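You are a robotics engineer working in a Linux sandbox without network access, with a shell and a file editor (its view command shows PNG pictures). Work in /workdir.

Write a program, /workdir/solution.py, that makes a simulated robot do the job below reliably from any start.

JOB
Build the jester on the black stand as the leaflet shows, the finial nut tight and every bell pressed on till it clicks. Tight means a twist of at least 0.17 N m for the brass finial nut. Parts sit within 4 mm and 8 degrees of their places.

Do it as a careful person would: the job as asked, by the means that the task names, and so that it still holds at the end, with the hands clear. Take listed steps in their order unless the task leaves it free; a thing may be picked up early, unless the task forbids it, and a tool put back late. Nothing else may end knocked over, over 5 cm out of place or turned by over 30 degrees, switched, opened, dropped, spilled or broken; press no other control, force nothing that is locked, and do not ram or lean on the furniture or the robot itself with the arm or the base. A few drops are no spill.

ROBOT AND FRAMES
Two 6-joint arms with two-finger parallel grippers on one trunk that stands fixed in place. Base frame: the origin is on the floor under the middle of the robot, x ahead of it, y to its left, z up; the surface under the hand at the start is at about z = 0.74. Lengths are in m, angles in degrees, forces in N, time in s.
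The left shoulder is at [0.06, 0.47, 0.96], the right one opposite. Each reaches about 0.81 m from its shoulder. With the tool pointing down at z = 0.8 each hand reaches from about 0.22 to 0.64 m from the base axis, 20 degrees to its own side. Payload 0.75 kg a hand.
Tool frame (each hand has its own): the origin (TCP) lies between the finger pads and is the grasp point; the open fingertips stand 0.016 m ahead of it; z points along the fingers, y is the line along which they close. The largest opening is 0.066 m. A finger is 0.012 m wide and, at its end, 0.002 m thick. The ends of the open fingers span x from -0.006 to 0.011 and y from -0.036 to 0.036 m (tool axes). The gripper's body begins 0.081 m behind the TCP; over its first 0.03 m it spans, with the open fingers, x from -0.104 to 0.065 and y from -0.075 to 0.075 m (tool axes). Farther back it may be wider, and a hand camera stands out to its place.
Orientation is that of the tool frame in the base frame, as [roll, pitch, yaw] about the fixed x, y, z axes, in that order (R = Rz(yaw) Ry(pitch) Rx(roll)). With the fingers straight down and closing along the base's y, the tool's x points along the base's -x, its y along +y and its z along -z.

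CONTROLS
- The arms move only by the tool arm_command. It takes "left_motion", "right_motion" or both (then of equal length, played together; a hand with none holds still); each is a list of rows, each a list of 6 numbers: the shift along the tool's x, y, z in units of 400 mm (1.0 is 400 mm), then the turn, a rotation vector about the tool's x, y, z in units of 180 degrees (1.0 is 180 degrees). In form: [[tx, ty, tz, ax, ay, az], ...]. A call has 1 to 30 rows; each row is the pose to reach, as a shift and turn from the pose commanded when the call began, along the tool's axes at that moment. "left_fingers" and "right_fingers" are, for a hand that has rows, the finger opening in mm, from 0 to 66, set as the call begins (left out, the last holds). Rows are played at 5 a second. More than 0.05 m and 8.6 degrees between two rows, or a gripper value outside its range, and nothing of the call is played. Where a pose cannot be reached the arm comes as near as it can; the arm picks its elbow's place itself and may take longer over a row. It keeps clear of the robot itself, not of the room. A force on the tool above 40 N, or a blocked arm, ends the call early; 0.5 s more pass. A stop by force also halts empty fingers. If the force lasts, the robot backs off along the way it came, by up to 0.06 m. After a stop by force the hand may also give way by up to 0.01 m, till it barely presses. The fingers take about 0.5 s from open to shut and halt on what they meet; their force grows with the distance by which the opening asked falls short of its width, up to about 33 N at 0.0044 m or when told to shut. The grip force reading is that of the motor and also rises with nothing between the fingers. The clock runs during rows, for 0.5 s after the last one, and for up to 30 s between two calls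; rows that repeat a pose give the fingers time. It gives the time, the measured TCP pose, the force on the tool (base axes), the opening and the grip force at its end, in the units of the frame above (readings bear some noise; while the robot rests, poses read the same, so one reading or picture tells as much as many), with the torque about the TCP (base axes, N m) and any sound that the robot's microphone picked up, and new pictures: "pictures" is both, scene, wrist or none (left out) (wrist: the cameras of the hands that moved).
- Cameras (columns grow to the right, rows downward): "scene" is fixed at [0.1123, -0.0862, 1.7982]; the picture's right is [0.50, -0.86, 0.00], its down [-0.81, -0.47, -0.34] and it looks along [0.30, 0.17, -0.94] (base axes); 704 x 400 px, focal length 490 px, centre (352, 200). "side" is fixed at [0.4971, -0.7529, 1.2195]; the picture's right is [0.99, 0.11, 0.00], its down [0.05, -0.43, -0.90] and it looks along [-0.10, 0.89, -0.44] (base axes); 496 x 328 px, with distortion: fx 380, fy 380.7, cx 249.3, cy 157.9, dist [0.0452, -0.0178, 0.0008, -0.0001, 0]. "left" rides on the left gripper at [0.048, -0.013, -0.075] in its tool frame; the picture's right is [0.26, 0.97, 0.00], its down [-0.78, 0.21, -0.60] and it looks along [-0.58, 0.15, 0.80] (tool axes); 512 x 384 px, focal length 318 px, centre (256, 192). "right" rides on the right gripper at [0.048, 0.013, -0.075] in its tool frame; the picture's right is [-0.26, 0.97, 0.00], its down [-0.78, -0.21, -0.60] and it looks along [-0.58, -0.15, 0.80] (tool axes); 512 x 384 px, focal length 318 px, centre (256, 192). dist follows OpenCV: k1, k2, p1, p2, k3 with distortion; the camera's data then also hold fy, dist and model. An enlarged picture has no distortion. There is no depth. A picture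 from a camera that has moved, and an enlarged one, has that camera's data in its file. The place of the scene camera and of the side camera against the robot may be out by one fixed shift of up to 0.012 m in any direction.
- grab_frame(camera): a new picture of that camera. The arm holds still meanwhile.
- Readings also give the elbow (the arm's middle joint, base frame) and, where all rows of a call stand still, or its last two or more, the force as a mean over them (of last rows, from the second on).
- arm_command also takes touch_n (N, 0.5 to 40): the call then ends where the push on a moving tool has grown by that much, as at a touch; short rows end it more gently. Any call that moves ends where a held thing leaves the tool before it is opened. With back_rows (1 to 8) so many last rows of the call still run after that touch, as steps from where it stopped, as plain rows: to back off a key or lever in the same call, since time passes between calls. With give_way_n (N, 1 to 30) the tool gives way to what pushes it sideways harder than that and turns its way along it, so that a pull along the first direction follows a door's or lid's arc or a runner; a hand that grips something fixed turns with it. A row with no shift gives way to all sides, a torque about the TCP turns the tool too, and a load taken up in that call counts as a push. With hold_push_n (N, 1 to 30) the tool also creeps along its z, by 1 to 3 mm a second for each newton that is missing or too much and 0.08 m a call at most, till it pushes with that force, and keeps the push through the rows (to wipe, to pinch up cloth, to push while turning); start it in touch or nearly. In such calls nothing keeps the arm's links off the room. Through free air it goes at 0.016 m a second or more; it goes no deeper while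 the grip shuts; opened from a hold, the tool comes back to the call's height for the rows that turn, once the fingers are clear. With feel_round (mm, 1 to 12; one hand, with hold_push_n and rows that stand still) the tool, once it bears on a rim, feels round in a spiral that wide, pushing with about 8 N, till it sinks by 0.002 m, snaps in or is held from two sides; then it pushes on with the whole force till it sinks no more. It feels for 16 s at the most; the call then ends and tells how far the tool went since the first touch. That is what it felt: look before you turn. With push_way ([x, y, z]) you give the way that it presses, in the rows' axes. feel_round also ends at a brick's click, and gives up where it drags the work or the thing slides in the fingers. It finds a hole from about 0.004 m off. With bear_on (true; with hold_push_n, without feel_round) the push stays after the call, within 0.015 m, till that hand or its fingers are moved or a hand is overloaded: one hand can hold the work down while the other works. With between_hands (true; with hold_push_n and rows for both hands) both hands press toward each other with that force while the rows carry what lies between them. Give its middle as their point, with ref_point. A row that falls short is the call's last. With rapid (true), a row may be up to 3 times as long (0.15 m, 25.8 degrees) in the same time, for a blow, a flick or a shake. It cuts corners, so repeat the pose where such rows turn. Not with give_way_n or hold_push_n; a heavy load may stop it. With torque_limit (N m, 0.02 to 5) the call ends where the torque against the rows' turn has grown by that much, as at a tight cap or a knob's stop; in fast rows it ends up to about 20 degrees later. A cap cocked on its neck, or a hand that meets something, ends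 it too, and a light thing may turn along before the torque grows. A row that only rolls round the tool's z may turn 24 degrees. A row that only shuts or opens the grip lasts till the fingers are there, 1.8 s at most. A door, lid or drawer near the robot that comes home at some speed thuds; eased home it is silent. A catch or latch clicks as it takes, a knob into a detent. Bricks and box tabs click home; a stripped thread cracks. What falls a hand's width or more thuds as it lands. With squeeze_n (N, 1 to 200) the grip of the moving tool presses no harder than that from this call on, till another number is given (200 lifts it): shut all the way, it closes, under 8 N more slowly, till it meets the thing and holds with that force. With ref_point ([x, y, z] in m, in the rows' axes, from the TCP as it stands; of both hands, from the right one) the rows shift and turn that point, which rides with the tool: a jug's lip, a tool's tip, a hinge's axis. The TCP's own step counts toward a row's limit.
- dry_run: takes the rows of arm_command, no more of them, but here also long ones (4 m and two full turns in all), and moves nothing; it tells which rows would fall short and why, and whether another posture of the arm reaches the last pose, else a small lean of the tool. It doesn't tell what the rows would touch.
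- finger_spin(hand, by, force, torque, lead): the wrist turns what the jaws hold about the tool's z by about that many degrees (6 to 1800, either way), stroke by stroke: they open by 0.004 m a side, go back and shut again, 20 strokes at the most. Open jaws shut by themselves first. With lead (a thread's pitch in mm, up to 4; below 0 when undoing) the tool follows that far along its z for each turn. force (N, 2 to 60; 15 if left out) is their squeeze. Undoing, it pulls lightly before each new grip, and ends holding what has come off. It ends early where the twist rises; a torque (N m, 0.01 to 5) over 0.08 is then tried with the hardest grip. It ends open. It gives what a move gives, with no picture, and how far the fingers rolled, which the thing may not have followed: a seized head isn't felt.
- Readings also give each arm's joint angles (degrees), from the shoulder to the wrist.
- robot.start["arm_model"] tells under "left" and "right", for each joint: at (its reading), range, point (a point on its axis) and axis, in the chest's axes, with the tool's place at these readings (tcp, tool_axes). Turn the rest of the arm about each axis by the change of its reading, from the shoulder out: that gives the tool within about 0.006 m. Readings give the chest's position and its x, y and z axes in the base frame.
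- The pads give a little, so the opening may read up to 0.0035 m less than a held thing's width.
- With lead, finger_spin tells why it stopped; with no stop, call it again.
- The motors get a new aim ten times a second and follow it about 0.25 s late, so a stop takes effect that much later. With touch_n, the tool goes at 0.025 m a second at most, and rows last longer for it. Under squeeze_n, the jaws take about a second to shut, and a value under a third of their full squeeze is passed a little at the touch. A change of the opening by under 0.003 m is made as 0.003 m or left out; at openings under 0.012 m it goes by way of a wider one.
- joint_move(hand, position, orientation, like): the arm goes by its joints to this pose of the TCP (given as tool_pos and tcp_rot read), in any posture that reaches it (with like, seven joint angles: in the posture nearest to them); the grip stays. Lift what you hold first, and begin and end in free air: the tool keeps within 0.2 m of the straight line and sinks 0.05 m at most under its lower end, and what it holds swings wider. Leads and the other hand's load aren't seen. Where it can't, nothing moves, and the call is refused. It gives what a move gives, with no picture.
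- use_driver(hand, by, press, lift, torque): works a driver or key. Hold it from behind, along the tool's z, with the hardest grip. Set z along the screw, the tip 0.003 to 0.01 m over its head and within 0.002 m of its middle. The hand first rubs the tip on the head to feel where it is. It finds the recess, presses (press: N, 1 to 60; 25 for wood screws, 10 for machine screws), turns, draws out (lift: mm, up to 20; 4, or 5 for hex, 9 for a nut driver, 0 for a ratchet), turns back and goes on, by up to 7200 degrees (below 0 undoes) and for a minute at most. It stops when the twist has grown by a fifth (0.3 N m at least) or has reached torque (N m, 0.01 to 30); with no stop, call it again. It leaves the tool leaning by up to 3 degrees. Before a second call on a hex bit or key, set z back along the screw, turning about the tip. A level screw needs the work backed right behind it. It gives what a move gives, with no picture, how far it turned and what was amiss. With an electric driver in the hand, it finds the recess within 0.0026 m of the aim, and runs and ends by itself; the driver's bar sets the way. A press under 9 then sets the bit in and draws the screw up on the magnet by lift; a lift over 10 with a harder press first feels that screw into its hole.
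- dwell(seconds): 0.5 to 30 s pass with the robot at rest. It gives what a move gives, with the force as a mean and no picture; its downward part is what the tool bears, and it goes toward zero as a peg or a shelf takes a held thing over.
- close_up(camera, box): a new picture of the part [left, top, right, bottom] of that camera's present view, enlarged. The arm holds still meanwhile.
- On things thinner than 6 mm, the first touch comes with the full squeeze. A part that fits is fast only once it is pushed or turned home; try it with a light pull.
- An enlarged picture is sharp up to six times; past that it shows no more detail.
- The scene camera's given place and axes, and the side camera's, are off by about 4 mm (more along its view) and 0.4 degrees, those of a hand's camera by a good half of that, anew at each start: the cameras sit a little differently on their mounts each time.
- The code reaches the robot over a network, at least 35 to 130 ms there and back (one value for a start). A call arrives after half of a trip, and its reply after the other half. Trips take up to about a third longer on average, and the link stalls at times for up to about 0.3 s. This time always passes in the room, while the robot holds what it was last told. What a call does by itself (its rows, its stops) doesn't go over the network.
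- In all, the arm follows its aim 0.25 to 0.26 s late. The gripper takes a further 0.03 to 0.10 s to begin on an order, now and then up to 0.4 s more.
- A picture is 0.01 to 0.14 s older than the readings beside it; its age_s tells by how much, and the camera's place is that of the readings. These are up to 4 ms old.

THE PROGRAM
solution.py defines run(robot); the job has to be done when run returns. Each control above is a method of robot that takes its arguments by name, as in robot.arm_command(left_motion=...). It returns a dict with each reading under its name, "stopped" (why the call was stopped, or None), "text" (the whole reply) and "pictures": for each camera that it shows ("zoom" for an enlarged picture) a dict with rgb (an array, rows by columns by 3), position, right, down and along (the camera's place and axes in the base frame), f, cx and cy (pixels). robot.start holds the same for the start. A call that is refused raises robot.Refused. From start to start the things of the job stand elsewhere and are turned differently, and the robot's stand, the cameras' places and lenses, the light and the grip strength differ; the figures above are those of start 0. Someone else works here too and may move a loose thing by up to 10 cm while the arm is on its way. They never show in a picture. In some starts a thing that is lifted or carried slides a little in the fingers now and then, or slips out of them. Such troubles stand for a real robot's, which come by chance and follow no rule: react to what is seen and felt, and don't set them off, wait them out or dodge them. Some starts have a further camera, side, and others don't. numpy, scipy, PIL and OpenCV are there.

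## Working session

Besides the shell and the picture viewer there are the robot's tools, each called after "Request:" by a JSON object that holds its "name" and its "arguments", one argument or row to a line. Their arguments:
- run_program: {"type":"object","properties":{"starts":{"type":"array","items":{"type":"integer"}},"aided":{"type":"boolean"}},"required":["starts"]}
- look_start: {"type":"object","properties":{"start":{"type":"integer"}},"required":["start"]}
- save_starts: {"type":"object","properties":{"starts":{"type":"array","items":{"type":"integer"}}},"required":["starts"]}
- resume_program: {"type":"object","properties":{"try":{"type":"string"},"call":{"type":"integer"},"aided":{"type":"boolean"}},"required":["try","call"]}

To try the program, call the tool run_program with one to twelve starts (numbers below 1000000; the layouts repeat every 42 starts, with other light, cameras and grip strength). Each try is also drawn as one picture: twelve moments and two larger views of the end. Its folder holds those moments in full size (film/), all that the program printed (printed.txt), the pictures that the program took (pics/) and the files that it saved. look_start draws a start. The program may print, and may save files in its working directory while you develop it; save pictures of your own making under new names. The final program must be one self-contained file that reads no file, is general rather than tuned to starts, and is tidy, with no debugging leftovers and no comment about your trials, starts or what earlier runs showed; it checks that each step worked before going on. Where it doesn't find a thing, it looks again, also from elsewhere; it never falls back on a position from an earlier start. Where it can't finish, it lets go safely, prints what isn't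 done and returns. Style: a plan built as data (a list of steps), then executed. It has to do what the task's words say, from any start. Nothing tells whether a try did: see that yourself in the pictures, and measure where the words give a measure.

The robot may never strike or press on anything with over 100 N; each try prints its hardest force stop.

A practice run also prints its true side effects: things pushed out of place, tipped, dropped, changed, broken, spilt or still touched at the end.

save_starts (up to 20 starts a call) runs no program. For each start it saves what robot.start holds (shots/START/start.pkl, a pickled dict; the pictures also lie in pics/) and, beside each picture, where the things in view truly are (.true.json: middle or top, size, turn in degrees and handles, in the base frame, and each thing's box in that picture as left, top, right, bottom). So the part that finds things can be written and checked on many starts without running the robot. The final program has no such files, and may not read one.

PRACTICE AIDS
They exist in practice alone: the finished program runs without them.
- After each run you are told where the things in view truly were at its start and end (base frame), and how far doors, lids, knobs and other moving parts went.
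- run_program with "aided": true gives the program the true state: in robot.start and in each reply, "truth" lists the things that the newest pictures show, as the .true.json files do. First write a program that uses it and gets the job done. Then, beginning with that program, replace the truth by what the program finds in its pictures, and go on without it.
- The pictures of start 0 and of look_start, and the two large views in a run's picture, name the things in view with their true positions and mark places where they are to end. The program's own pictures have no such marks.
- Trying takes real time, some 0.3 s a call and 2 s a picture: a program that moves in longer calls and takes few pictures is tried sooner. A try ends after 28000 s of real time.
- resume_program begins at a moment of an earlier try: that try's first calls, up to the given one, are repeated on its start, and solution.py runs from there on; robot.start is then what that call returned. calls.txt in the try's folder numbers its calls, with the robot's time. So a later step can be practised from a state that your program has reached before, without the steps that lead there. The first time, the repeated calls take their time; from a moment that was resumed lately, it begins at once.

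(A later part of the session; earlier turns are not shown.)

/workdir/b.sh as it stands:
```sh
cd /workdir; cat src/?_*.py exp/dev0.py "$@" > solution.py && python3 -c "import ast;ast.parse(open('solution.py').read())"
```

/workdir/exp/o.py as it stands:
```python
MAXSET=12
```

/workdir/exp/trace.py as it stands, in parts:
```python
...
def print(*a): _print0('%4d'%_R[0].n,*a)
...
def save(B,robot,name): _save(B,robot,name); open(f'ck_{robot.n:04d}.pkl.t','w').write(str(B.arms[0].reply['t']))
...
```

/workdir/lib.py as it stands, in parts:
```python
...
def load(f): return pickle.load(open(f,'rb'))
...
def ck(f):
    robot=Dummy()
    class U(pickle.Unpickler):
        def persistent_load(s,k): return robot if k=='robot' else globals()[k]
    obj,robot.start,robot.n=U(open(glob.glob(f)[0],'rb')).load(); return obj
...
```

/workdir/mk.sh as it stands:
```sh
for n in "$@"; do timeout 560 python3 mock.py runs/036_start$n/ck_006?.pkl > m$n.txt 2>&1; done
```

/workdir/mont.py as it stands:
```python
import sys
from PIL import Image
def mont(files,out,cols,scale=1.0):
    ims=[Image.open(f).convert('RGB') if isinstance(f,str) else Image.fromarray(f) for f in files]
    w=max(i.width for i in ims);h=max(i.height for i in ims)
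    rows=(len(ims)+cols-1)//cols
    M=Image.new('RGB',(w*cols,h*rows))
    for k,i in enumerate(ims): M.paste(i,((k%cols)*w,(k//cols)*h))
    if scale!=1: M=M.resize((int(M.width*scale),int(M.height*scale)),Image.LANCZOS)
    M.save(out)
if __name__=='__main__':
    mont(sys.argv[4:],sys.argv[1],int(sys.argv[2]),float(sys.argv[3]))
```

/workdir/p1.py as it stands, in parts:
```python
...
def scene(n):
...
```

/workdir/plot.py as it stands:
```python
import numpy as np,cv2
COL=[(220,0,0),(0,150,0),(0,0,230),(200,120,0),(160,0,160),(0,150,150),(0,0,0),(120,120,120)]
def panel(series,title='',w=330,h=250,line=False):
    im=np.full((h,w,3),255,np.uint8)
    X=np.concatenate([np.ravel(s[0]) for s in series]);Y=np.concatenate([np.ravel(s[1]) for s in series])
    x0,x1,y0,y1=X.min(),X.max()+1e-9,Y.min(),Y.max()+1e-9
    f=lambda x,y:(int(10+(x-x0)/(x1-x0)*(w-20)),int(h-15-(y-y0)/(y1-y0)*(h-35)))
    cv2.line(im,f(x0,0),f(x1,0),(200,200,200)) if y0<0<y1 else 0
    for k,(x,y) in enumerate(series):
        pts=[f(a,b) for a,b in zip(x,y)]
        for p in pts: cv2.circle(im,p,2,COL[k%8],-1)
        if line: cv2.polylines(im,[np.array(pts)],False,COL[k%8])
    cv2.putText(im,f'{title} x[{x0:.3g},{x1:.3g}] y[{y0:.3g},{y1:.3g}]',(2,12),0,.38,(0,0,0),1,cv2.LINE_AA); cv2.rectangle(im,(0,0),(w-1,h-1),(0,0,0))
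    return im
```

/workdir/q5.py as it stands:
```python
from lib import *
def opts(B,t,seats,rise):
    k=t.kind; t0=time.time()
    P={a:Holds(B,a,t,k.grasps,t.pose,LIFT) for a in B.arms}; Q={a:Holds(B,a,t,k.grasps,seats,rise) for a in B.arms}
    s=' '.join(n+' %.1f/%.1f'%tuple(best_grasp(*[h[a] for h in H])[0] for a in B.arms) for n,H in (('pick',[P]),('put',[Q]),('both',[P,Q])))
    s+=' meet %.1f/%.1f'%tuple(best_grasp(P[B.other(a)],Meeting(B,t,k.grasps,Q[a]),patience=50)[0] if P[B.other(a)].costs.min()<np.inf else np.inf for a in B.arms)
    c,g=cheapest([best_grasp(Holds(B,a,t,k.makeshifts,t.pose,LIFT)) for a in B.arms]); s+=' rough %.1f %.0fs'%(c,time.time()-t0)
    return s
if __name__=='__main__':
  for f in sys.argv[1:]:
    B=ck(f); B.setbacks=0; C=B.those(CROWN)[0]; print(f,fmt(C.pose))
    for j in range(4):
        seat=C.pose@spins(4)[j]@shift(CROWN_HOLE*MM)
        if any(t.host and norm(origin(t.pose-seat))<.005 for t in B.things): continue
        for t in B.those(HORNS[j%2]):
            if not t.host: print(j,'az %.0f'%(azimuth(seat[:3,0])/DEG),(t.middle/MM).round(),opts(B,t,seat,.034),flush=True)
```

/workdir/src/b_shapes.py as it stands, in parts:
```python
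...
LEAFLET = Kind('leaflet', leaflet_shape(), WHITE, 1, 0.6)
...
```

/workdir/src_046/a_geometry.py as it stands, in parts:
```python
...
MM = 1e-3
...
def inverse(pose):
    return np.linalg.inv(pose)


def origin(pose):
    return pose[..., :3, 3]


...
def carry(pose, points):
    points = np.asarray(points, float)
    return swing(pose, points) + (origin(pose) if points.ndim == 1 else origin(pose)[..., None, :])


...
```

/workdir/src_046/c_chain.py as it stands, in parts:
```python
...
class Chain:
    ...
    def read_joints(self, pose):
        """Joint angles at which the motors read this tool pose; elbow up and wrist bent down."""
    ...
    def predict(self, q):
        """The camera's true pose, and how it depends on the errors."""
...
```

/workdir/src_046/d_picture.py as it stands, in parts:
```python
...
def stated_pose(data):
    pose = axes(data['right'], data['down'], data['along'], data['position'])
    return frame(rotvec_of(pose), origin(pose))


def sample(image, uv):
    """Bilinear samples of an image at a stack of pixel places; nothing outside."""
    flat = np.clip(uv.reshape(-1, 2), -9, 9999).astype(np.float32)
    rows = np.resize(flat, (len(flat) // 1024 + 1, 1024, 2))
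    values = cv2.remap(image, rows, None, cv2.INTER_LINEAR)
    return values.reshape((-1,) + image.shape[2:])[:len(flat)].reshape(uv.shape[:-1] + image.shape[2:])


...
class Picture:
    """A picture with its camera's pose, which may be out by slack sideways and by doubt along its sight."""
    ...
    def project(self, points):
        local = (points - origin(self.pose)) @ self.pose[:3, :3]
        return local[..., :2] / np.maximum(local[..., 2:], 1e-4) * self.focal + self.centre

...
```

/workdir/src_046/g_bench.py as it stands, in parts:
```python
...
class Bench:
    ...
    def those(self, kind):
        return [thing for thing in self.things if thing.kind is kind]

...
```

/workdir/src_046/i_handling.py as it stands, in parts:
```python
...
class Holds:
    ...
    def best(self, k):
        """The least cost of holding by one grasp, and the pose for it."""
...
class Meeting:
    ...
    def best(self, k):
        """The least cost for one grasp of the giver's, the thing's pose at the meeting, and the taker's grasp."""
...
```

```bash
cd /workdir && grep -n "screw_tight\|sight_host" mock.py | cut -c1-200; ls | tr '\n' ' ' | cut -c1-1500; echo; ls v | tr '\n' ' ' | cut -c1-800; ls runs | head -8
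```

```text
ar.sh b.sh e1.py e2.py e3.py e39.py e39b.py e39c.py e4.py e5.py e50.py e51.py ed.py exp f.sh facelib.py last.sh lastpics.py lg.sh lib.py m0.py m0.txt m1.py m1.txt m2.py m2.txt m3.py m3.txt m4.py m4.txt m5.py m5.txt m6.py m6.txt m7.py m7.txt m8.py m8.txt mk.sh mock.py mont.py o1.txt o2.txt old p1.py p2.py p3.py p4.py p5.py p6.py p7.py pics plot.py q1.py q10.py q11.py q12.py q13.py q14.py q15.py q16.py q17.py q18.py q19.py q2.py q20.py q21.py q22.py q23.py q24.py q25.py q26.py q27.py q28.py q29.py q3.py q30.py q31.py q32.py q4.py q40.py q41.py q42.py q43.py q44.py q45.py q46.py q47.py q48.py q5.py q6.py q7.py q8.py q9.py r1.py r2.py r3.py r4.py runs s1.py s2.py s3.py s4.py s5.py s6.py shots solution.py src src_033 src_037 src_038 src_039 src_040 src_042 src_043 src_045 src_046 start0 sum.sh t1.py u1.py u3.py u4.py u5.py u6.py v xs.py xs.sh 

a.png b.png cal_004_start11.pkl cal_004_start3.pkl hornT.pkl m1.png m1.txt m2.png m2.txt m3.png m4.png o.txt ortho_004_start11.npy ortho_004_start3.npy r3.png r5.png scene1.pkl scene12.pkl scene16.pkl scene19.pkl scene2.pkl scene7.pkl scene9.pkl 
002_start4
003_start0
004_start11
004_start3
005_start0
005_start3
006_start3
007_start3
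```

```bash
cd /workdir && sed -n '/^def leaflet_shape/,/^def /p' src/b_shapes.py; cat mock.py | cut -c1-160 | head -50
```

```text
def leaflet_shape():
    """With its prop; only the foot of the page is painted, as the hands' cameras see little more."""
    sections = [(height, 0.577 * height, 155, -210, 210) for height in (0, 60, 260)]
    return Shape(bar(sections, [ANY, (ANY, ANY, WHITE, ANY), ANY, ANY]), grain=6 * MM)


def finger_shape(sides, opening=0):
from lib import *
import lib,traceback
G=lib.__dict__
class Mock:
    class Refused(Exception): pass
    def __init__(s,B): s.B=B; s.start=B.robot.start; s.n=0; s.w=.02
    def reply(s):
        s.n+=1; return {'stopped':None}
    def pic(s,camera,key,box=None):
        s.n+=1; a=s.B.arms[camera=='right']; d=dict(s.start['pictures'][camera]); T=a.chain.tool(a.q,true=False)@a.chain.mount
        d.update(right=T[:3,0],down=T[:3,1],along=T[:3,2],position=T[:3,3]); return {'pictures':{key:d}}
    def grab_frame(s,camera): return s.pic(camera,camera)
    def close_up(s,camera,box): return s.pic(camera,'zoom')
def play(s,aims,opening=None,**o):
    R=s.robot; R.n+=1; aims=s.paced([s.aim]+list(aims),.045,8*DEG); assert np.isfinite(aims).all(); s.aim=aims[-1]; s.q=s.aim-s.lag
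    if opening is not None: s.width=min(max(opening,R.w*(opening==0)),.066)
    if s.held: s.held.pose=s.pose@s.grip
    if sys._getframe(2).f_code.co_name=='press_bell' and sys._getframe(2).f_locals['force']>10: s.sounds.add('snap')
Arm.play=play; Arm.take_aim=lambda s:s.robot.reply()
G['fit']=lambda sh,p,*a,**k: Fit(p,np.eye(6),.7,.1)
G['best_fit']=lambda k,ps,*a: Fit(ps[0],np.eye(6),.7,.1)
G['look_alikes']=lambda k,p,*a:[p]
G['locate_on_grid']=lambda *a:None
G['slit_poses']=lambda a,p:[a.pose@a.grip]
def wrap(n,f):
    o=G[n]
    def g(*a,**k): f(*a); return o(*a,**k)
    G[n]=g
def co(B,a,t,g,*x): B.robot.w=g.width-.002; T=t.pose@g.frame; print('\n ',a.side[0],t.kind.name,'lean %.0f'%(np.arccos(-T[2,2])/DEG),end='',flush=True)
wrap('close_on',co); wrap('set_down',lambda *a:print(' SET DOWN',end='')); wrap('hand_over',lambda *a:print(" PASS",end=""))
_tb=Guide.take_bearings
def tb(s):
    _tb(s)
    if s.height>.01:
        m=carry(s.host.pose,s.place.mouth); v=m-origin(s.arm.pose@s.arm.chain.lens); print(' put lean %.0f cross %.2f leeway %.0f'%(np.arccos(-s.arm.pose[2,2])/
        for q in s.vantages: w=m-origin(s.bench.other(s.arm).chain.predict(q)[0]); print(' witness az %.0f el %.0f d %.2f'%(wrapped(azimuth(v)-azimuth(w))/DEG,n
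Guide.take_bearings=tb
_t=Turner.turn
def tt(s,a,p):
    r=_t(s,a,p)
    if np.size(a)>1: s.nut.pose=shift(-LEAD*np.ptp(a)*Z)@s.nut.pose
    return .3*(p>5)
Turner.turn=tt
def lk(s): return s.nut.pose[2,3]-s.crown.pose[2,3]-.022,0
Turner.look=lk
def fs(B,p): G['follow_face'](B,p) if 0 else None
G['survey']=G['measure_stand']=lambda B:None
import q5,q6
for k in ('Holds','Meeting','best_grasp'): setattr(q5,k,G[k])
_sd=G['set_down']
```

```bash
cd /workdir && sed -i "s/^def fs(B,p).*/G['follow_face']=lambda *a:None/" mock.py && (sh mk.sh 2 > /dev/null 2>&1 &) ; cat > q49.py <<'EOF'
from lib import *
rows=[]
for run in sys.argv[1:]:
    B=ck(sorted(glob.glob(f'runs/{run}/ck_*.pkl'))[0]); L=B.those(LEAFLET)[0].pose
    def grid(y0,y1,h0,h1,n):
        y,h=np.meshgrid(np.linspace(y0,y1,int(n*abs(y1-y0))),np.linspace(h1,h0,int(n*1.155*(h1-h0)))); return carry(L,(np.stack([.577*h,y,h],-1)*MM).reshape(-1,3)).reshape(y.shape+(3,))
    row=[]
    for box in ((70,-20,0,80),(-70,-160,0,80),(-110,-200,75,155)):
        P=grid(*box,4); c=P[[40,40,-40,-40],[60,-60,60,-60]]; best=(0,)
        for f in glob.glob(f'runs/{run}/pics/*.json'):
            if 'scene' in f or 'side' in f: continue
            d=json.load(open(f)); T=stated_pose(d); l=carry(inverse(T),c)
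            if l[:,2].min()<.05: continue
            uv=l[:,:2]/l[:,2:]*d['f']+[d['cx'],d['cy']]
            if (uv<0).any() or (uv>[512,384]).any(): continue
            d['rgb']=np.array(Image.open(f[:-5]+'.png').convert('RGB'))
            a=min(B.arms,key=lambda a:norm(origin(T)-a.chain.shoulder)) if 'zoom' in f else B.arms['right' in f]
            q=a.chain.read_joints(T@inverse(a.chain.mount)); p=Picture(d,a.chain.predict(q)[0],a.gain)
            im=sample(p.rgb,p.project(P[::8,::8])); sc=cv2.contourArea(cv2.convexHull(uv.astype(np.float32)))*(np.mean(im.min(2)>100)>.62)
            if sc>best[0]: best=(sc,p)
        im=sample(best[1].rgb,best[1].project(P)) if best[0] else 0*P
        row.append(np.clip(im*1.25,0,255).astype(np.uint8))
    rows.append(np.hstack(row))
Image.fromarray(np.vstack(rows)).save('v/a.png')
EOF
python3 q49.py 045_start22 045_start29 046_start27 046_start133
```

```text
(no output)
```

View /workdir/v/a.png

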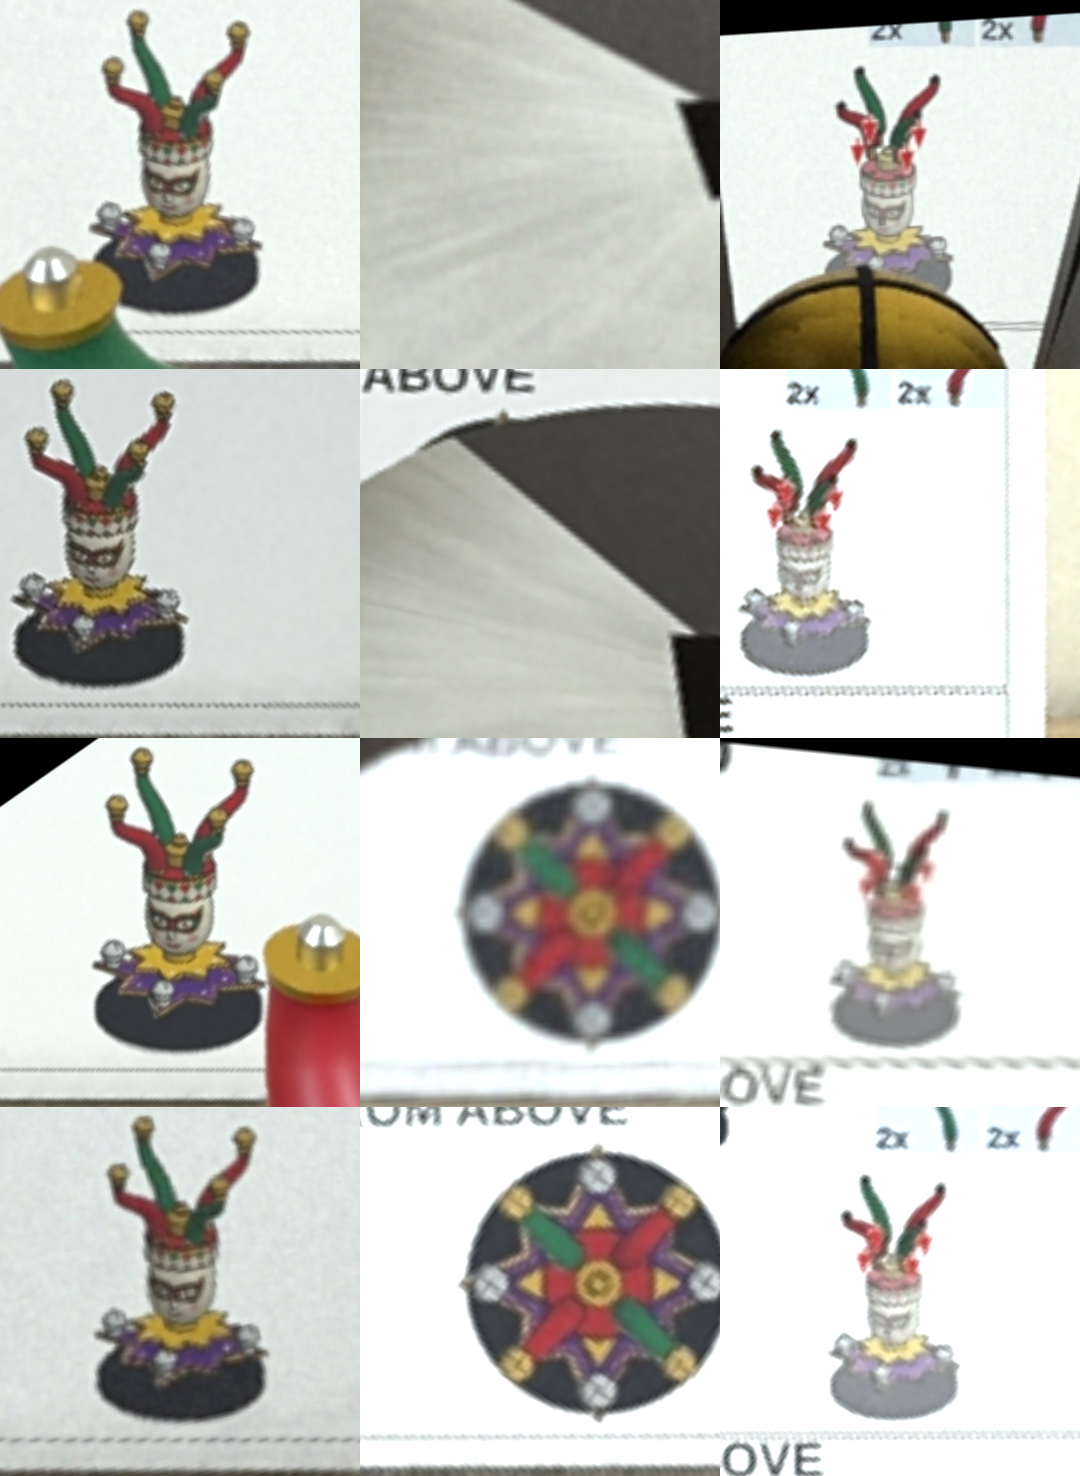

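```bash
cd /workdir && python3 - <<'EOF'
import glob,json
for d in sorted(glob.glob('shots/*'),key=lambda s:int(s.split('/')[1])):
    for f in glob.glob(d+'/**/*scene.true.json',recursive=True):
        T=json.load(open(f)); T=T if isinstance(T,list) else T.get('things',T)
        print(d,[(t['name'][:12],t.get('yaw',t.get('turn'))) for t in T if 'stand' in t['name'] or 'head' in t['name']],end='; ')
EOF
sleep 45; grep -h "Setback\|Done\|Not done\|Error\|Trace\|END\|horn" m2.txt | cut -c1-150 | head -40
```

```text
shots/0 [('black jester', -45.0), ('masked jeste', 92.0)]; shots/1 [('black jester', -167.0), ('masked jeste', 26.0)]; shots/2 [('black jester', -45.0), ('masked jeste', -178.0)]; shots/3 [('black jester', -22.0), ('masked jeste', -19.0)]; shots/4 [('black jester', 170.0), ('masked jeste', 75.0)]; shots/5 [('black jester', 138.0), ('masked jeste', 138.0)]; shots/6 [('black jester', 90.0), ('masked jeste', -2.0)]; shots/7 [('black jester', -46.0), ('masked jeste', -46.0)]; shots/8 [('black jester', -71.0), ('masked jeste', 137.0)]; shots/9 [('black jester', 172.0), ('masked jeste', 67.0)]; shots/10 [('black jester', -86.0), ('masked jeste', 89.0)]; shots/11 [('black jester', -47.0), ('masked jeste', 39.0)]; shots/12 [('black jester', -47.0), ('masked jeste', -47.0)]; shots/13 [('black jester', 14.0), ('masked jeste', 96.0)]; shots/14 [('black jester', 23.0), ('masked jeste', -152.0)]; shots/15 [('black jester', -45.0), ('masked jeste', 125.0)]; shots/16 [('black jester', -44.0), ('masked jeste', -44.0)]; shots/17 [('black jester', -45.0), ('masked jeste', -57.0)]; shots/18 [('black jester', 49.0), ('masked jeste', -46.0)]; shots/19 [('black jester', 175.0), ('masked jeste', -148.0)]; Done: clear the space round the stand
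  l ruff lean 30 put lean 30 cross 0.00 leeway 32Done: put the ruff on the post
  l silver bell lean 25 put lean 30 cross 0.04 leeway 24 witness az -107 el 35 d 0.21Done: press the silver bells on the ruff
  l frill lean 19 put lean 30 cross 0.00 leeway 32Done: put the frill on the post
  l head lean 21 put lean 22 cross 0.00 leeway 29Done: put the head on the post
  l crown lean 22 put lean 23 cross 0.00 leeway 29Done: put the crown on the post
  l nut lean 20 put lean 22 cross 0.00 leeway 29 witness az -117 el 15 d 0.16Done: set the nut on the thread
Done: screw the nut tight
Done: see which way the face looks
  r green horn lean 13 PASS
  l green horn lean 28 put lean 51 cross 0.00 leeway 6 witness az -93 el 35 d 0.21 witness az -142 el 39 d 0.21
  r green horn lean 32 SET DOWN at [409. -63. 759.] 
  r red horn lean 37 SET DOWN at [ 424. -168.  756.] pick 5.0/2.2 put 1.1/2.5 both inf/inf meet 5.5/inf rough 1.6 3s
  r red horn lean 6 PASS
  l red horn lean 39 put lean 39 cross 0.00 leeway 32 witness az -60 el 21 d 0.27 witness az -124 el 47 d 0.21
    [ relay:199 < fetch:239 < fit_one:110 < persist:181 < <genexpr>:193 < carry_out:193 ]Setback: neither hand can get hold of the red horn
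    [ relay:199 < fetch:239 < fit_one:110 < persist:181 < <genexpr>:193 < carry_out:193 ]Setback: neither hand can get hold of the red horn
  r red horn lean 45 SET DOWN at [ 424. -168.  764.] pick 2.9/1.1 put 1.4/2.3 both 4.5/inf meet 4.6/8.9 rough 1.4 4s
  l red horn lean 47 put lean 29 cross 0.00 leeway 35 witness az -73 el 39 d 0.27 witness az -23 el 35 d 0.27
  l green horn lean 27 put lean 94 cross 0.00 leeway 15 witness az -94 el 41 d 0.21 witness az -139 el 44 d 0.21Done: stand the horns in the crown
```

```bash
cd /workdir && sed -i "s/'relay'/'relay','clear_neighbours'/" exp/trace.py && grep -n "relay" exp/trace.py | cut -c1-200; echo 'MAXSET=14' > exp/o.py; sh b.sh exp/trace.py exp/o.py && python3 -c "import solution"
```

```text
56:for _n in ('relay','clear_neighbours','set_down','hand_over','look_for','free_hands','draw_out','find_stand'): _wrap(_n)
```

Request:
{"name": "run_program", "arguments": {
  "starts": [32,33,34,35,36,37,38,39,40,41,170,64]
}}

```text
start 32: the program ran to its end; ended at 5119 s after 2709 calls; force stops 0; side effects: none; picture: runs/047_start32/film.png
truly, at the start (base frame, m): black jester stand middle [0.426, 0.068, 0.827], turned -157.0 degrees; purple ruff middle [0.584, 0.251, 0.757], turned -62.0 degrees; yellow frill middle [0.48, 0.493, 0.755], turned -117.0 degrees; masked jester head middle [0.383, 0.377, 0.777], turned -19.0 degrees; harlequin crown middle [0.366, 0.222, 0.76], turned -39.0 degrees; red horn middle [0.581, -0.057, 0.78], turned 137.0 degrees; green horn middle [0.638, -0.143, 0.756], turned -22.0 degrees; red horn middle [0.637, -0.295, 0.751], turned 167.0 degrees; green horn middle [0.666, -0.324, 0.747], turned 84.0 degrees; brass finial nut middle [0.352, 0.477, 0.762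], turned 113.0 degrees; silver bell middle [0.515, -0.288, 0.76], turned -28.0 degrees; gold bell middle [0.41, -0.288, 0.759], turned 135.0 degrees; silver bell middle [0.395, -0.103, 0.76], turned 156.0 degrees; gold bell middle [0.393, -0.232, 0.759], turned 156.0 degrees; silver bell middle [0.365, -0.324, 0.751], turned -19.0 degrees; gold bell middle [0.343, -0.145, 0.759], turned -150.0 degrees
truly, at the end (base frame, m): black jester stand middle [0.417, 0.076, 0.827], turned -162.0 degrees; purple ruff middle [0.417, 0.076, 0.795], turned -72.0 degrees; yellow frill middle [0.416, 0.076, 0.809], turned -163.0 degrees; masked jester head middle [0.417, 0.076, 0.844], turned -72.0 degrees; harlequin crown middle [0.416, 0.076, 0.883], turned -74.0 degrees; red horn middle [0.405, 0.115, 0.917], turned 106.0 degrees; green horn middle [0.377, 0.065, 0.917], turned -164.0 degrees; red horn middle [0.427, 0.036, 0.917], turned -74.0 degrees; green horn middle [0.456, 0.087, 0.917], turned 16.0 degrees; brass finial nut middle [0.417, 0.076, 0.907], turned 53.0 degrees; silver bell middle [0.443, 0.126, 0.802], turned -88.0 degrees; gold bell middle [0.434, 0.015, 0.963], turned -153.0 degrees; silver bell middle [0.366, 0.102, 0.802], turned 124.0 degrees; gold bell middle [0.478, 0.093, 0.963], turned 120.0 degrees; silver bell middle [0.467, 0.049, 0.802], turned 119.0 degrees; gold bell middle [0.355, 0.059, 0.963], turned -165.0 degrees

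start 33: the program ran to its end; ended at 3233 s after 1735 calls; force stops 0; side effects: none; picture: runs/047_start33/film.png
truly, at the start (base frame, m): black jester stand middle [0.471, 0.144, 0.827], turned -46.0 degrees; purple ruff middle [0.545, 0.319, 0.757], turned -2.0 degrees; yellow frill middle [0.474, 0.506, 0.755], turned -53.0 degrees; masked jester head middle [0.376, 0.371, 0.777], turned -46.0 degrees; harlequin crown middle [0.384, 0.281, 0.76], turned -71.0 degrees; red horn middle [0.637, -0.131, 0.747], turned -144.0 degrees; green horn middle [0.603, 0.013, 0.755], turned 67.0 degrees; red horn middle [0.622, -0.143, 0.755], turned 55.0 degrees; green horn middle [0.581, -0.307, 0.747], turned -16.0 degrees; brass finial nut middle [0.362, 0.506, 0.762], turned 86.0 degrees; silver bell middle [0.392, -0.317, 0.751], turned -154.0 degrees; gold bell middle [0.31, 0.006, 0.759], turned -113.0 degrees; silver bell middle [0.361, -0.16, 0.76], turned -51.0 degrees; gold bell middle [0.443, -0.247, 0.759], turned 106.0 degrees; silver bell middle [0.316, -0.181, 0.76], turned -72.0 degrees; gold bell middle [0.333, 0.054, 0.759], turned -86.0 degrees
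truly, at the end (base frame, m): black jester stand middle [0.471, 0.144, 0.827], turned -46.0 degrees; purple ruff middle [0.472, 0.144, 0.795], turned -136.0 degrees; yellow frill middle [0.471, 0.144, 0.809], turned -46.0 degrees; masked jester head middle [0.471, 0.144, 0.844], turned -48.0 degrees; harlequin crown middle [0.471, 0.144, 0.883], turned -48.0 degrees; red horn middle [0.444, 0.175, 0.917], turned 132.0 degrees; green horn middle [0.441, 0.117, 0.917], turned -138.0 degrees; red horn middle [0.499, 0.114, 0.917], turned -48.0 degrees; green horn middle [0.502, 0.172, 0.917], turned 42.0 degrees; brass finial nut middle [0.471, 0.144, 0.907], turned 35.0 degrees; silver bell middle [0.471, 0.087, 0.802], turned 131.0 degrees; gold bell middle [0.429, 0.191, 0.963], turned -3.0 degrees; silver bell middle [0.415, 0.145, 0.802], turned -87.0 degrees; gold bell middle [0.514, 0.097, 0.963], turned 24.0 degrees; silver bell middle [0.472, 0.201, 0.802], turned -2.0 degrees; gold bell middle [0.424, 0.102, 0.963], turned -78.0 degrees

start 34: the program ran to its end; ended at 3203 s after 1812 calls; force stops 0; side effects: none; picture: runs/047_start34/film.png
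truly, at the start (base frame, m): black jester stand middle [0.472, 0.039, 0.827], turned 10.0 degrees; purple ruff middle [0.542, 0.257, 0.757], turned 133.0 degrees; yellow frill middle [0.431, 0.497, 0.754], turned -36.0 degrees; masked jester head middle [0.363, 0.316, 0.777], turned 10.0 degrees; harlequin crown middle [0.321, 0.174, 0.76], turned 96.0 degrees; red horn middle [0.589, -0.221, 0.756], turned 169.0 degrees; green horn middle [0.593, -0.37, 0.747], turned -82.0 degrees; red horn middle [0.506, -0.32, 0.753], turned -156.0 degrees; green horn middle [0.528, -0.251, 0.796], turned -2.0 degrees; brass finial nut middle [0.312, 0.411, 0.762], turned -6.0 degrees; silver bell middle [0.314, 0.079, 0.76], turned 76.0 degrees; gold bell middle [0.314, -0.018, 0.759], turned 173.0 degrees; silver bell middle [0.417, -0.308, 0.76], turned 154.0 degrees; gold bell middle [0.326, 0.037, 0.759], turned -16.0 degrees; silver bell middle [0.362, 0.078, 0.76], turned -111.0 degrees; gold bell middle [0.307, -0.226, 0.759], turned 58.0 degrees
truly, at the end (base frame, m): black jester stand middle [0.455, 0.043, 0.827], turned 6.0 degrees; purple ruff middle [0.455, 0.043, 0.795], turned -174.0 degrees; yellow frill middle [0.455, 0.043, 0.809], turned -175.0 degrees; masked jester head middle [0.455, 0.043, 0.844], turned -86.0 degrees; harlequin crown middle [0.455, 0.043, 0.883], turned 94.0 degrees; red horn middle [0.453, 0.084, 0.917], turned 94.0 degrees; green horn middle [0.414, 0.04, 0.916], turned -176.0 degrees; red horn middle [0.458, 0.002, 0.916], turned -86.0 degrees; green horn middle [0.496, 0.046, 0.916], turned 4.0 degrees; brass finial nut middle [0.455, 0.043, 0.907], turned 26.0 degrees; silver bell middle [0.491, 0.087, 0.802], turned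 67.0 degrees; gold bell middle [0.452, 0.107, 0.963], turned -130.0 degrees; silver bell middle [0.419, -0.001, 0.802], turned 169.0 degrees; gold bell middle [0.392, 0.038, 0.963], turned -39.0 degrees; silver bell middle [0.411, 0.079, 0.802], turned -143.0 degrees; gold bell middle [0.46, -0.02, 0.963], turned 109.0 degrees

start 35: the program ran to its end; ended at 4210 s after 2255 calls; force stops 0; side effects: none; picture: runs/047_start35/film.png
truly, at the start (base frame, m): black jester stand middle [0.474, -0.029, 0.827], turned -82.0 degrees; purple ruff middle [0.559, 0.312, 0.757], turned -63.0 degrees; yellow frill middle [0.357, 0.403, 0.754], turned -91.0 degrees; masked jester head middle [0.322, 0.244, 0.777], turned 54.0 degrees; harlequin crown middle [0.321, 0.133, 0.76], turned -164.0 degrees; red horn middle [0.548, 0.127, 0.756], turned 159.0 degrees; green horn middle [0.592, -0.132, 0.755], turned -179.0 degrees; red horn middle [0.532, -0.226, 0.796], turned 1.0 degrees; green horn middle [0.587, -0.315, 0.756], turned 158.0 degrees; brass finial nut middle [0.292, 0.32, 0.762], turned 180.0 degrees; silver bell middle [0.327, 0.058, 0.76], turned -154.0 degrees; gold bell middle [0.337, -0.075, 0.759], turned -72.0 degrees; silver bell middle [0.311, -0.317, 0.76], turned 10.0 degrees; gold bell middle [0.299, -0.384, 0.759], turned 68.0 degrees; silver bell middle [0.304, -0.023, 0.76], turned -139.0 degrees; gold bell middle [0.4, -0.198, 0.759], turned -37.0 degrees
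truly, at the end (base frame, m): black jester stand middle [0.484, -0.038, 0.827], turned -99.0 degrees; purple ruff middle [0.484, -0.038, 0.795], turned 170.0 degrees; yellow frill middle [0.484, -0.038, 0.809], turned 79.0 degrees; masked jester head middle [0.484, -0.038, 0.844], turned -11.0 degrees; harlequin crown middle [0.484, -0.038, 0.883], turned 169.0 degrees; red horn middle [0.444, -0.029, 0.917], turned 169.0 degrees; green horn middle [0.492, 0.003, 0.917], turned 79.0 degrees; red horn middle [0.524, -0.045, 0.917], turned -11.0 degrees; green horn middle [0.477, -0.078, 0.917], turned -101.0 degrees; brass finial nut middle [0.484, -0.038, 0.907], turned 37.0 degrees; silver bell middle [0.452, 0.009, 0.802], turned 169.0 degrees; gold bell middle [0.474, -0.1, 0.963], turned -148.0 degrees; silver bell middle [0.531, -0.005, 0.802], turned -25.0 degrees; gold bell middle [0.496, 0.025, 0.963], turned 113.0 degrees; silver bell middle [0.438, -0.07, 0.802], turned 140.0 degrees; gold bell middle [0.422, -0.024, 0.963], turned 4.0 degrees

start 36: the program ran to its end; ended at 3970 s after 2055 calls; force stops 0; side effects: none; picture: runs/047_start36/film.png
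truly, at the start (base frame, m): black jester stand middle [0.512, 0.083, 0.827], turned -46.0 degrees; purple ruff middle [0.563, 0.297, 0.757], turned -46.0 degrees; yellow frill middle [0.498, 0.496, 0.753], turned 114.0 degrees; masked jester head middle [0.416, 0.309, 0.777], turned -46.0 degrees; harlequin crown middle [0.424, 0.219, 0.76], turned -71.0 degrees; red horn middle [0.662, -0.048, 0.754], turned 166.0 degrees; green horn middle [0.679, -0.318, 0.747], turned -13.0 degrees; red horn middle [0.624, -0.157, 0.756], turned 152.0 degrees; green horn middle [0.639, -0.234, 0.756], turned -11.0 degrees; brass finial nut middle [0.408, 0.409, 0.762], turned 24.0 degrees; silver bell middle [0.335, -0.172, 0.76], turned -166.0 degrees; gold bell middle [0.394, -0.045, 0.759], turned -48.0 degrees; silver bell middle [0.355, 0.043, 0.76], turned 8.0 degrees; gold bell middle [0.354, -0.216, 0.759], turned 112.0 degrees; silver bell middle [0.346, -0.304, 0.76], turned -165.0 degrees; gold bell middle [0.44, -0.125, 0.759], turned 55.0 degrees
truly, at the end (base frame, m): black jester stand middle [0.492, 0.083, 0.827], turned -60.0 degrees; purple ruff middle [0.492, 0.083, 0.795], turned -150.0 degrees; yellow frill middle [0.492, 0.083, 0.809], turned -61.0 degrees; masked jester head middle [0.492, 0.083, 0.844], turned -152.0 degrees; harlequin crown middle [0.492, 0.083, 0.883], turned -61.0 degrees; red horn middle [0.456, 0.063, 0.916], turned -151.0 degrees; green horn middle [0.473, 0.119, 0.916], turned 118.0 degrees; red horn middle [0.528, 0.102, 0.916], turned 29.0 degrees; green horn middle [0.512, 0.047, 0.916], turned -61.0 degrees; brass finial nut middle [0.492, 0.083, 0.907], turned -88.0 degrees; silver bell middle [0.477, 0.028, 0.802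], turned -119.0 degrees; gold bell middle [0.436, 0.053, 0.963], turned -48.0 degrees; silver bell middle [0.437, 0.098, 0.802], turned -31.0 degrees; gold bell middle [0.522, 0.027, 0.963], turned -165.0 degrees; silver bell middle [0.547, 0.068, 0.802], turned -60.0 degrees; gold bell middle [0.462, 0.139, 0.963], turned 179.0 degrees

start 37: the program ran to its end; ended at 3534 s after 1948 calls; force stops 0; side effects: none; picture: runs/047_start37/film.png
truly, at the start (base frame, m): black jester stand middle [0.496, 0.071, 0.827], turned -177.0 degrees; purple ruff middle [0.557, 0.296, 0.757], turned -45.0 degrees; yellow frill middle [0.507, 0.458, 0.755], turned 120.0 degrees; masked jester head middle [0.373, 0.263, 0.777], turned 112.0 degrees; harlequin crown middle [0.367, 0.15, 0.76], turned -86.0 degrees; red horn middle [0.661, -0.268, 0.753], turned -118.0 degrees; green horn middle [0.559, -0.302, 0.756], turned 67.0 degrees; red horn middle [0.646, 0.139, 0.756], turned -95.0 degrees; green horn middle [0.656, -0.133, 0.756], turned -12.0 degrees; brass finial nut middle [0.351, 0.445, 0.762], turned -97.0 degrees; silver bell middle [0.45, 0.175, 0.76], turned 30.0 degrees; gold bell middle [0.351, -0.197, 0.759], turned -1.0 degrees; silver bell middle [0.368, -0.269, 0.76], turned 120.0 degrees; gold bell middle [0.445, -0.278, 0.759], turned -17.0 degrees; silver bell middle [0.383, -0.031, 0.76], turned 110.0 degrees; gold bell middle [0.351, 0.04, 0.759], turned -163.0 degrees
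truly, at the end (base frame, m): black jester stand middle [0.485, 0.075, 0.827], turned 175.0 degrees; purple ruff middle [0.485, 0.075, 0.795], turned 175.0 degrees; yellow frill middle [0.485, 0.075, 0.809], turned 174.0 degrees; masked jester head middle [0.485, 0.075, 0.844], turned 84.0 degrees; harlequin crown middle [0.485, 0.075, 0.883], turned -98.0 degrees; red horn middle [0.479, 0.035, 0.916], turned -98.0 degrees; green horn middle [0.525, 0.07, 0.917], turned -8.0 degrees; red horn middle [0.491, 0.116, 0.916], turned 82.0 degrees; green horn middle [0.444, 0.08, 0.916], turned 172.0 degrees; brass finial nut middle [0.485, 0.075, 0.907], turned -74.0 degrees; silver bell middle [0.441, 0.039, 0.802], turned 84.0 degrees; gold bell middle [0.548, 0.067, 0.963], turned -38.0 degrees; silver bell middle [0.521, 0.031, 0.802], turned 40.0 degrees; gold bell middle [0.494, 0.138, 0.963], turned 54.0 degrees; silver bell middle [0.529, 0.111, 0.802], turned 110.0 degrees; gold bell middle [0.422, 0.083, 0.963], turned 156.0 degrees

start 38: the program ran to its end; ended at 3338 s after 1825 calls; force stops 0; side effects: none; picture: runs/047_start38/film.png
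truly, at the start (base frame, m): black jester stand middle [0.528, 0.102, 0.827], turned 70.0 degrees; purple ruff middle [0.573, 0.296, 0.757], turned 117.0 degrees; yellow frill middle [0.467, 0.443, 0.755], turned -79.0 degrees; masked jester head middle [0.362, 0.345, 0.777], turned -160.0 degrees; harlequin crown middle [0.365, 0.227, 0.76], turned -81.0 degrees; red horn middle [0.657, -0.049, 0.755], turned 156.0 degrees; green horn middle [0.61, -0.312, 0.748], turned 165.0 degrees; red horn middle [0.704, -0.223, 0.747], turned 31.0 degrees; green horn middle [0.644, -0.136, 0.756], turned 67.0 degrees; brass finial nut middle [0.438, 0.295, 0.762], turned 132.0 degrees; silver bell middle [0.342, -0.034, 0.76], turned 44.0 degrees; gold bell middle [0.39, -0.025, 0.759], turned 171.0 degrees; silver bell middle [0.334, -0.123, 0.76], turned 110.0 degrees; gold bell middle [0.345, -0.228, 0.759], turned -134.0 degrees; silver bell middle [0.461, -0.184, 0.76], turned 25.0 degrees; gold bell middle [0.469, -0.242, 0.759], turned -10.0 degrees
truly, at the end (base frame, m): black jester stand middle [0.521, 0.102, 0.827], turned 66.0 degrees; purple ruff middle [0.521, 0.102, 0.795], turned 66.0 degrees; yellow frill middle [0.521, 0.102, 0.809], turned -25.0 degrees; masked jester head middle [0.521, 0.102, 0.844], turned -116.0 degrees; harlequin crown middle [0.521, 0.102, 0.883], turned -116.0 degrees; red horn middle [0.539, 0.139, 0.916], turned 64.0 degrees; green horn middle [0.557, 0.084, 0.916], turned -26.0 degrees; red horn middle [0.502, 0.066, 0.916], turned -116.0 degrees; green horn middle [0.484, 0.12, 0.916], turned 153.0 degrees; brass finial nut middle [0.521, 0.102, 0.907], turned 119.0 degrees; silver bell middle [0.501, 0.155, 0.802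], turned 110.0 degrees; gold bell middle [0.464, 0.131, 0.963], turned 120.0 degrees; silver bell middle [0.574, 0.122, 0.802], turned 93.0 degrees; gold bell middle [0.578, 0.074, 0.963], turned 143.0 degrees; silver bell middle [0.468, 0.082, 0.802], turned 109.0 degrees; gold bell middle [0.492, 0.045, 0.963], turned 48.0 degrees

start 39: the program ran to its end; ended at 3373 s after 1863 calls; force stops 0; side effects: none; picture: runs/047_start39/film.png
truly, at the start (base frame, m): black jester stand middle [0.461, 0.102, 0.827], turned -45.0 degrees; purple ruff middle [0.543, 0.315, 0.757], turned 169.0 degrees; yellow frill middle [0.418, 0.494, 0.755], turned 175.0 degrees; masked jester head middle [0.322, 0.338, 0.777], turned -138.0 degrees; harlequin crown middle [0.371, 0.237, 0.76], turned -70.0 degrees; red horn middle [0.581, -0.289, 0.752], turned -112.0 degrees; green horn middle [0.614, -0.031, 0.754], turned 157.0 degrees; red horn middle [0.593, -0.173, 0.756], turned -28.0 degrees; green horn middle [0.531, -0.156, 0.78], turned 123.0 degrees; brass finial nut middle [0.333, 0.465, 0.762], turned 101.0 degrees; silver bell middle [0.338, 0.15, 0.76], turned 179.0 degrees; gold bell middle [0.322, -0.023, 0.759], turned -94.0 degrees; silver bell middle [0.372, -0.209, 0.76], turned 23.0 degrees; gold bell middle [0.385, -0.351, 0.748], turned 179.0 degrees; silver bell middle [0.329, -0.293, 0.76], turned -158.0 degrees; gold bell middle [0.322, -0.22, 0.759], turned -43.0 degrees
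truly, at the end (base frame, m): black jester stand middle [0.457, 0.105, 0.827], turned -45.0 degrees; purple ruff middle [0.457, 0.105, 0.795], turned -137.0 degrees; yellow frill middle [0.456, 0.105, 0.809], turned 43.0 degrees; masked jester head middle [0.457, 0.105, 0.844], turned -138.0 degrees; harlequin crown middle [0.457, 0.105, 0.883], turned -47.0 degrees; red horn middle [0.426, 0.078, 0.917], turned -137.0 degrees; green horn middle [0.429, 0.135, 0.917], turned 133.0 degrees; red horn middle [0.486, 0.133, 0.917], turned 43.0 degrees; green horn middle [0.484, 0.075, 0.917], turned -47.0 degrees; brass finial nut middle [0.457, 0.105, 0.907], turned 22.0 degrees; silver bell middle [0.458, 0.162, 0.802], turned -167.0 degrees; gold bell middle [0.413, 0.152, 0.963], turned 12.0 degrees; silver bell middle [0.455, 0.048, 0.802], turned -63.0 degrees; gold bell middle [0.5, 0.059, 0.963], turned 148.0 degrees; silver bell middle [0.514, 0.103, 0.802], turned 58.0 degrees; gold bell middle [0.503, 0.148, 0.963], turned 134.0 degrees

start 40: the program ran to its end; ended at 3073 s after 1756 calls; force stops 0; side effects: none; picture: runs/047_start40/film.png
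truly, at the start (base frame, m): black jester stand middle [0.459, 0.12, 0.827], turned -47.0 degrees; purple ruff middle [0.55, 0.355, 0.757], turned 65.0 degrees; yellow frill middle [0.474, 0.501, 0.755], turned 166.0 degrees; masked jester head middle [0.381, 0.4, 0.777], turned -5.0 degrees; harlequin crown middle [0.316, 0.27, 0.76], turned 86.0 degrees; red horn middle [0.608, -0.042, 0.751], turned -24.0 degrees; green horn middle [0.513, -0.287, 0.756], turned 80.0 degrees; red horn middle [0.652, 0.132, 0.747], turned 46.0 degrees; green horn middle [0.588, -0.263, 0.752], turned 87.0 degrees; brass finial nut middle [0.335, 0.465, 0.762], turned -77.0 degrees; silver bell middle [0.4, -0.333, 0.749], turned 162.0 degrees; gold bell middle [0.315, -0.1, 0.759], turned 0.0 degrees; silver bell middle [0.303, 0.11, 0.76], turned -77.0 degrees; gold bell middle [0.33, -0.203, 0.759], turned -24.0 degrees; silver bell middle [0.367, -0.154, 0.76], turned 57.0 degrees; gold bell middle [0.412, -0.242, 0.759], turned -127.0 degrees
truly, at the end (base frame, m): black jester stand middle [0.454, 0.123, 0.827], turned -50.0 degrees; purple ruff middle [0.454, 0.123, 0.795], turned -49.0 degrees; yellow frill middle [0.453, 0.123, 0.809], turned 38.0 degrees; masked jester head middle [0.453, 0.123, 0.844], turned -52.0 degrees; harlequin crown middle [0.453, 0.123, 0.883], turned 38.0 degrees; red horn middle [0.428, 0.155, 0.917], turned 128.0 degrees; green horn middle [0.486, 0.148, 0.917], turned 38.0 degrees; red horn middle [0.478, 0.09, 0.917], turned -52.0 degrees; green horn middle [0.421, 0.097, 0.917], turned -142.0 degrees; brass finial nut middle [0.454, 0.123, 0.907], turned -119.0 degrees; silver bell middle [0.45, 0.066, 0.802], turned 142.0 degrees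; gold bell middle [0.415, 0.173, 0.963], turned 97.0 degrees; silver bell middle [0.397, 0.127, 0.802], turned -65.0 degrees; gold bell middle [0.504, 0.161, 0.963], turned -20.0 degrees; silver bell middle [0.511, 0.119, 0.802], turned 29.0 degrees; gold bell middle [0.403, 0.084, 0.963], turned -99.0 degrees

start 41: the program ran to its end; ended at 3685 s after 2024 calls; force stops 0; side effects: none; picture: runs/047_start41/film.png
truly, at the start (base frame, m): black jester stand middle [0.47, 0.09, 0.827], turned -45.0 degrees; purple ruff middle [0.505, 0.326, 0.757], turned -91.0 degrees; yellow frill middle [0.447, 0.479, 0.755], turned -70.0 degrees; masked jester head middle [0.319, 0.317, 0.777], turned -15.0 degrees; harlequin crown middle [0.318, 0.165, 0.76], turned 167.0 degrees; red horn middle [0.655, -0.049, 0.747], turned 52.0 degrees; green horn middle [0.527, -0.312, 0.751], turned 5.0 degrees; red horn middle [0.539, -0.132, 0.796], turned 0.0 degrees; green horn middle [0.593, -0.198, 0.756], turned -30.0 degrees; brass finial nut middle [0.314, 0.456, 0.762], turned -44.0 degrees; silver bell middle [0.329, -0.279, 0.76], turned 27.0 degrees; gold bell middle [0.477, -0.319, 0.75], turned -64.0 degrees; silver bell middle [0.368, -0.043, 0.76], turned 117.0 degrees; gold bell middle [0.441, -0.304, 0.759], turned 53.0 degrees; silver bell middle [0.329, -0.049, 0.76], turned 102.0 degrees; gold bell middle [0.338, -0.198, 0.759], turned -138.0 degrees
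truly, at the end (base frame, m): black jester stand middle [0.46, 0.096, 0.827], turned -49.0 degrees; purple ruff middle [0.46, 0.096, 0.795], turned -48.0 degrees; yellow frill middle [0.46, 0.096, 0.809], turned -49.0 degrees; masked jester head middle [0.46, 0.096, 0.844], turned -51.0 degrees; harlequin crown middle [0.46, 0.096, 0.883], turned 129.0 degrees; red horn middle [0.435, 0.128, 0.916], turned 129.0 degrees; green horn middle [0.492, 0.122, 0.916], turned 39.0 degrees; red horn middle [0.486, 0.064, 0.916], turned -51.0 degrees; green horn middle [0.428, 0.071, 0.916], turned -141.0 degrees; brass finial nut middle [0.46, 0.096, 0.907], turned -112.0 degrees; silver bell middle [0.517, 0.093, 0.802], turned 164.0 degrees; gold bell middle [0.411, 0.057, 0.963], turned -65.0 degrees; silver bell middle [0.403, 0.099, 0.802], turned 103.0 degrees; gold bell middle [0.51, 0.136, 0.963], turned 130.0 degrees; silver bell middle [0.463, 0.153, 0.802], turned 133.0 degrees; gold bell middle [0.5, 0.047, 0.963], turned -53.0 degrees

start 170: the program ran to its end; ended at 3063 s after 1606 calls; force stops 0; side effects: none; picture: runs/047_start170/film.png
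truly, at the start (base frame, m): black jester stand middle [0.52, 0.079, 0.827], turned -45.0 degrees; purple ruff middle [0.555, 0.302, 0.757], turned 171.0 degrees; yellow frill middle [0.484, 0.481, 0.755], turned -55.0 degrees; masked jester head middle [0.422, 0.353, 0.777], turned -178.0 degrees; harlequin crown middle [0.431, 0.215, 0.76], turned -70.0 degrees; red horn middle [0.668, -0.056, 0.754], turned 141.0 degrees; green horn middle [0.694, -0.179, 0.751], turned 82.0 degrees; red horn middle [0.66, -0.105, 0.756], turned 42.0 degrees; green horn middle [0.565, -0.415, 0.747], turned -121.0 degrees; brass finial nut middle [0.337, 0.491, 0.757], turned 28.0 degrees; silver bell middle [0.361, 0.051, 0.76], turned 48.0 degrees; gold bell middle [0.462, -0.298, 0.759], turned 2.0 degrees; silver bell middle [0.405, -0.1, 0.76], turned 52.0 degrees; gold bell middle [0.404, -0.282, 0.759], turned 112.0 degrees; silver bell middle [0.47, -0.054, 0.76], turned 141.0 degrees; gold bell middle [0.365, -0.254, 0.759], turned -80.0 degrees
truly, at the end (base frame, m): black jester stand middle [0.514, 0.081, 0.827], turned -49.0 degrees; purple ruff middle [0.514, 0.08, 0.795], turned -138.0 degrees; yellow frill middle [0.514, 0.08, 0.809], turned -140.0 degrees; masked jester head middle [0.514, 0.08, 0.844], turned -141.0 degrees; harlequin crown middle [0.514, 0.08, 0.883], turned -51.0 degrees; red horn middle [0.675, -0.058, 0.747], turned 149.0 degrees; green horn middle [0.698, -0.179, 0.749], turned 79.0 degrees; red horn middle [0.546, 0.106, 0.917], turned 39.0 degrees; green horn middle [0.539, 0.049, 0.917], turned -51.0 degrees; brass finial nut middle [0.514, 0.081, 0.907], turned 178.0 degrees; silver bell middle [0.51, 0.023, 0.802], turned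 12.0 degrees; gold bell middle [0.462, -0.298, 0.759], turned 2.0 degrees; silver bell middle [0.571, 0.077, 0.802], turned 17.0 degrees; gold bell middle [0.404, -0.281, 0.759], turned 112.0 degrees; silver bell middle [0.457, 0.084, 0.802], turned 101.0 degrees; gold bell middle [0.365, -0.254, 0.759], turned -80.0 degrees

start 64: the program ran to its end; ended at 4098 s after 2157 calls; force stops 0; side effects: none; picture: runs/047_start64/film.png
truly, at the start (base frame, m): black jester stand middle [0.48, 0.071, 0.827], turned 89.0 degrees; purple ruff middle [0.552, 0.337, 0.757], turned -43.0 degrees; yellow frill middle [0.472, 0.454, 0.755], turned -78.0 degrees; masked jester head middle [0.368, 0.514, 0.777], turned 6.0 degrees; harlequin crown middle [0.396, 0.297, 0.76], turned 169.0 degrees; red horn middle [0.691, -0.138, 0.748], turned 73.0 degrees; green horn middle [0.638, 0.032, 0.756], turned 79.0 degrees; red horn middle [0.646, -0.065, 0.756], turned 150.0 degrees; green horn middle [0.661, -0.218, 0.756], turned -23.0 degrees; brass finial nut middle [0.349, 0.446, 0.762], turned -168.0 degrees; silver bell middle [0.378, -0.257, 0.76], turned -73.0 degrees; gold bell middle [0.377, 0.138, 0.759], turned -68.0 degrees; silver bell middle [0.351, -0.009, 0.76], turned -162.0 degrees; gold bell middle [0.463, -0.258, 0.759], turned 175.0 degrees; silver bell middle [0.526, -0.267, 0.76], turned 78.0 degrees; gold bell middle [0.456, -0.195, 0.759], turned 144.0 degrees
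truly, at the end (base frame, m): black jester stand middle [0.474, 0.069, 0.827], turned 90.0 degrees; purple ruff middle [0.474, 0.069, 0.795], turned -90.0 degrees; yellow frill middle [0.473, 0.069, 0.809], turned 179.0 degrees; masked jester head middle [0.474, 0.069, 0.844], turned -91.0 degrees; harlequin crown middle [0.474, 0.069, 0.883], turned 88.0 degrees; red horn middle [0.474, 0.027, 0.922], turned -92.0 degrees; green horn middle [0.638, 0.032, 0.756], turned 79.0 degrees; red horn middle [0.646, -0.055, 0.756], turned 160.0 degrees; green horn middle [0.515, 0.067, 0.917], turned -2.0 degrees; brass finial nut middle [0.474, 0.069, 0.907], turned 52.0 degrees; silver bell middle [0.514, 0.028, 0.802], turned -151.0 degrees; gold bell middle [0.377, 0.138, 0.759], turned -68.0 degrees; silver bell middle [0.434, 0.109, 0.802], turned -91.0 degrees; gold bell middle [0.463, -0.258, 0.759], turned 175.0 degrees; silver bell middle [0.433, 0.029, 0.802], turned 120.0 degrees; gold bell middle [0.456, -0.195, 0.759], turned 144.0 degrees
```

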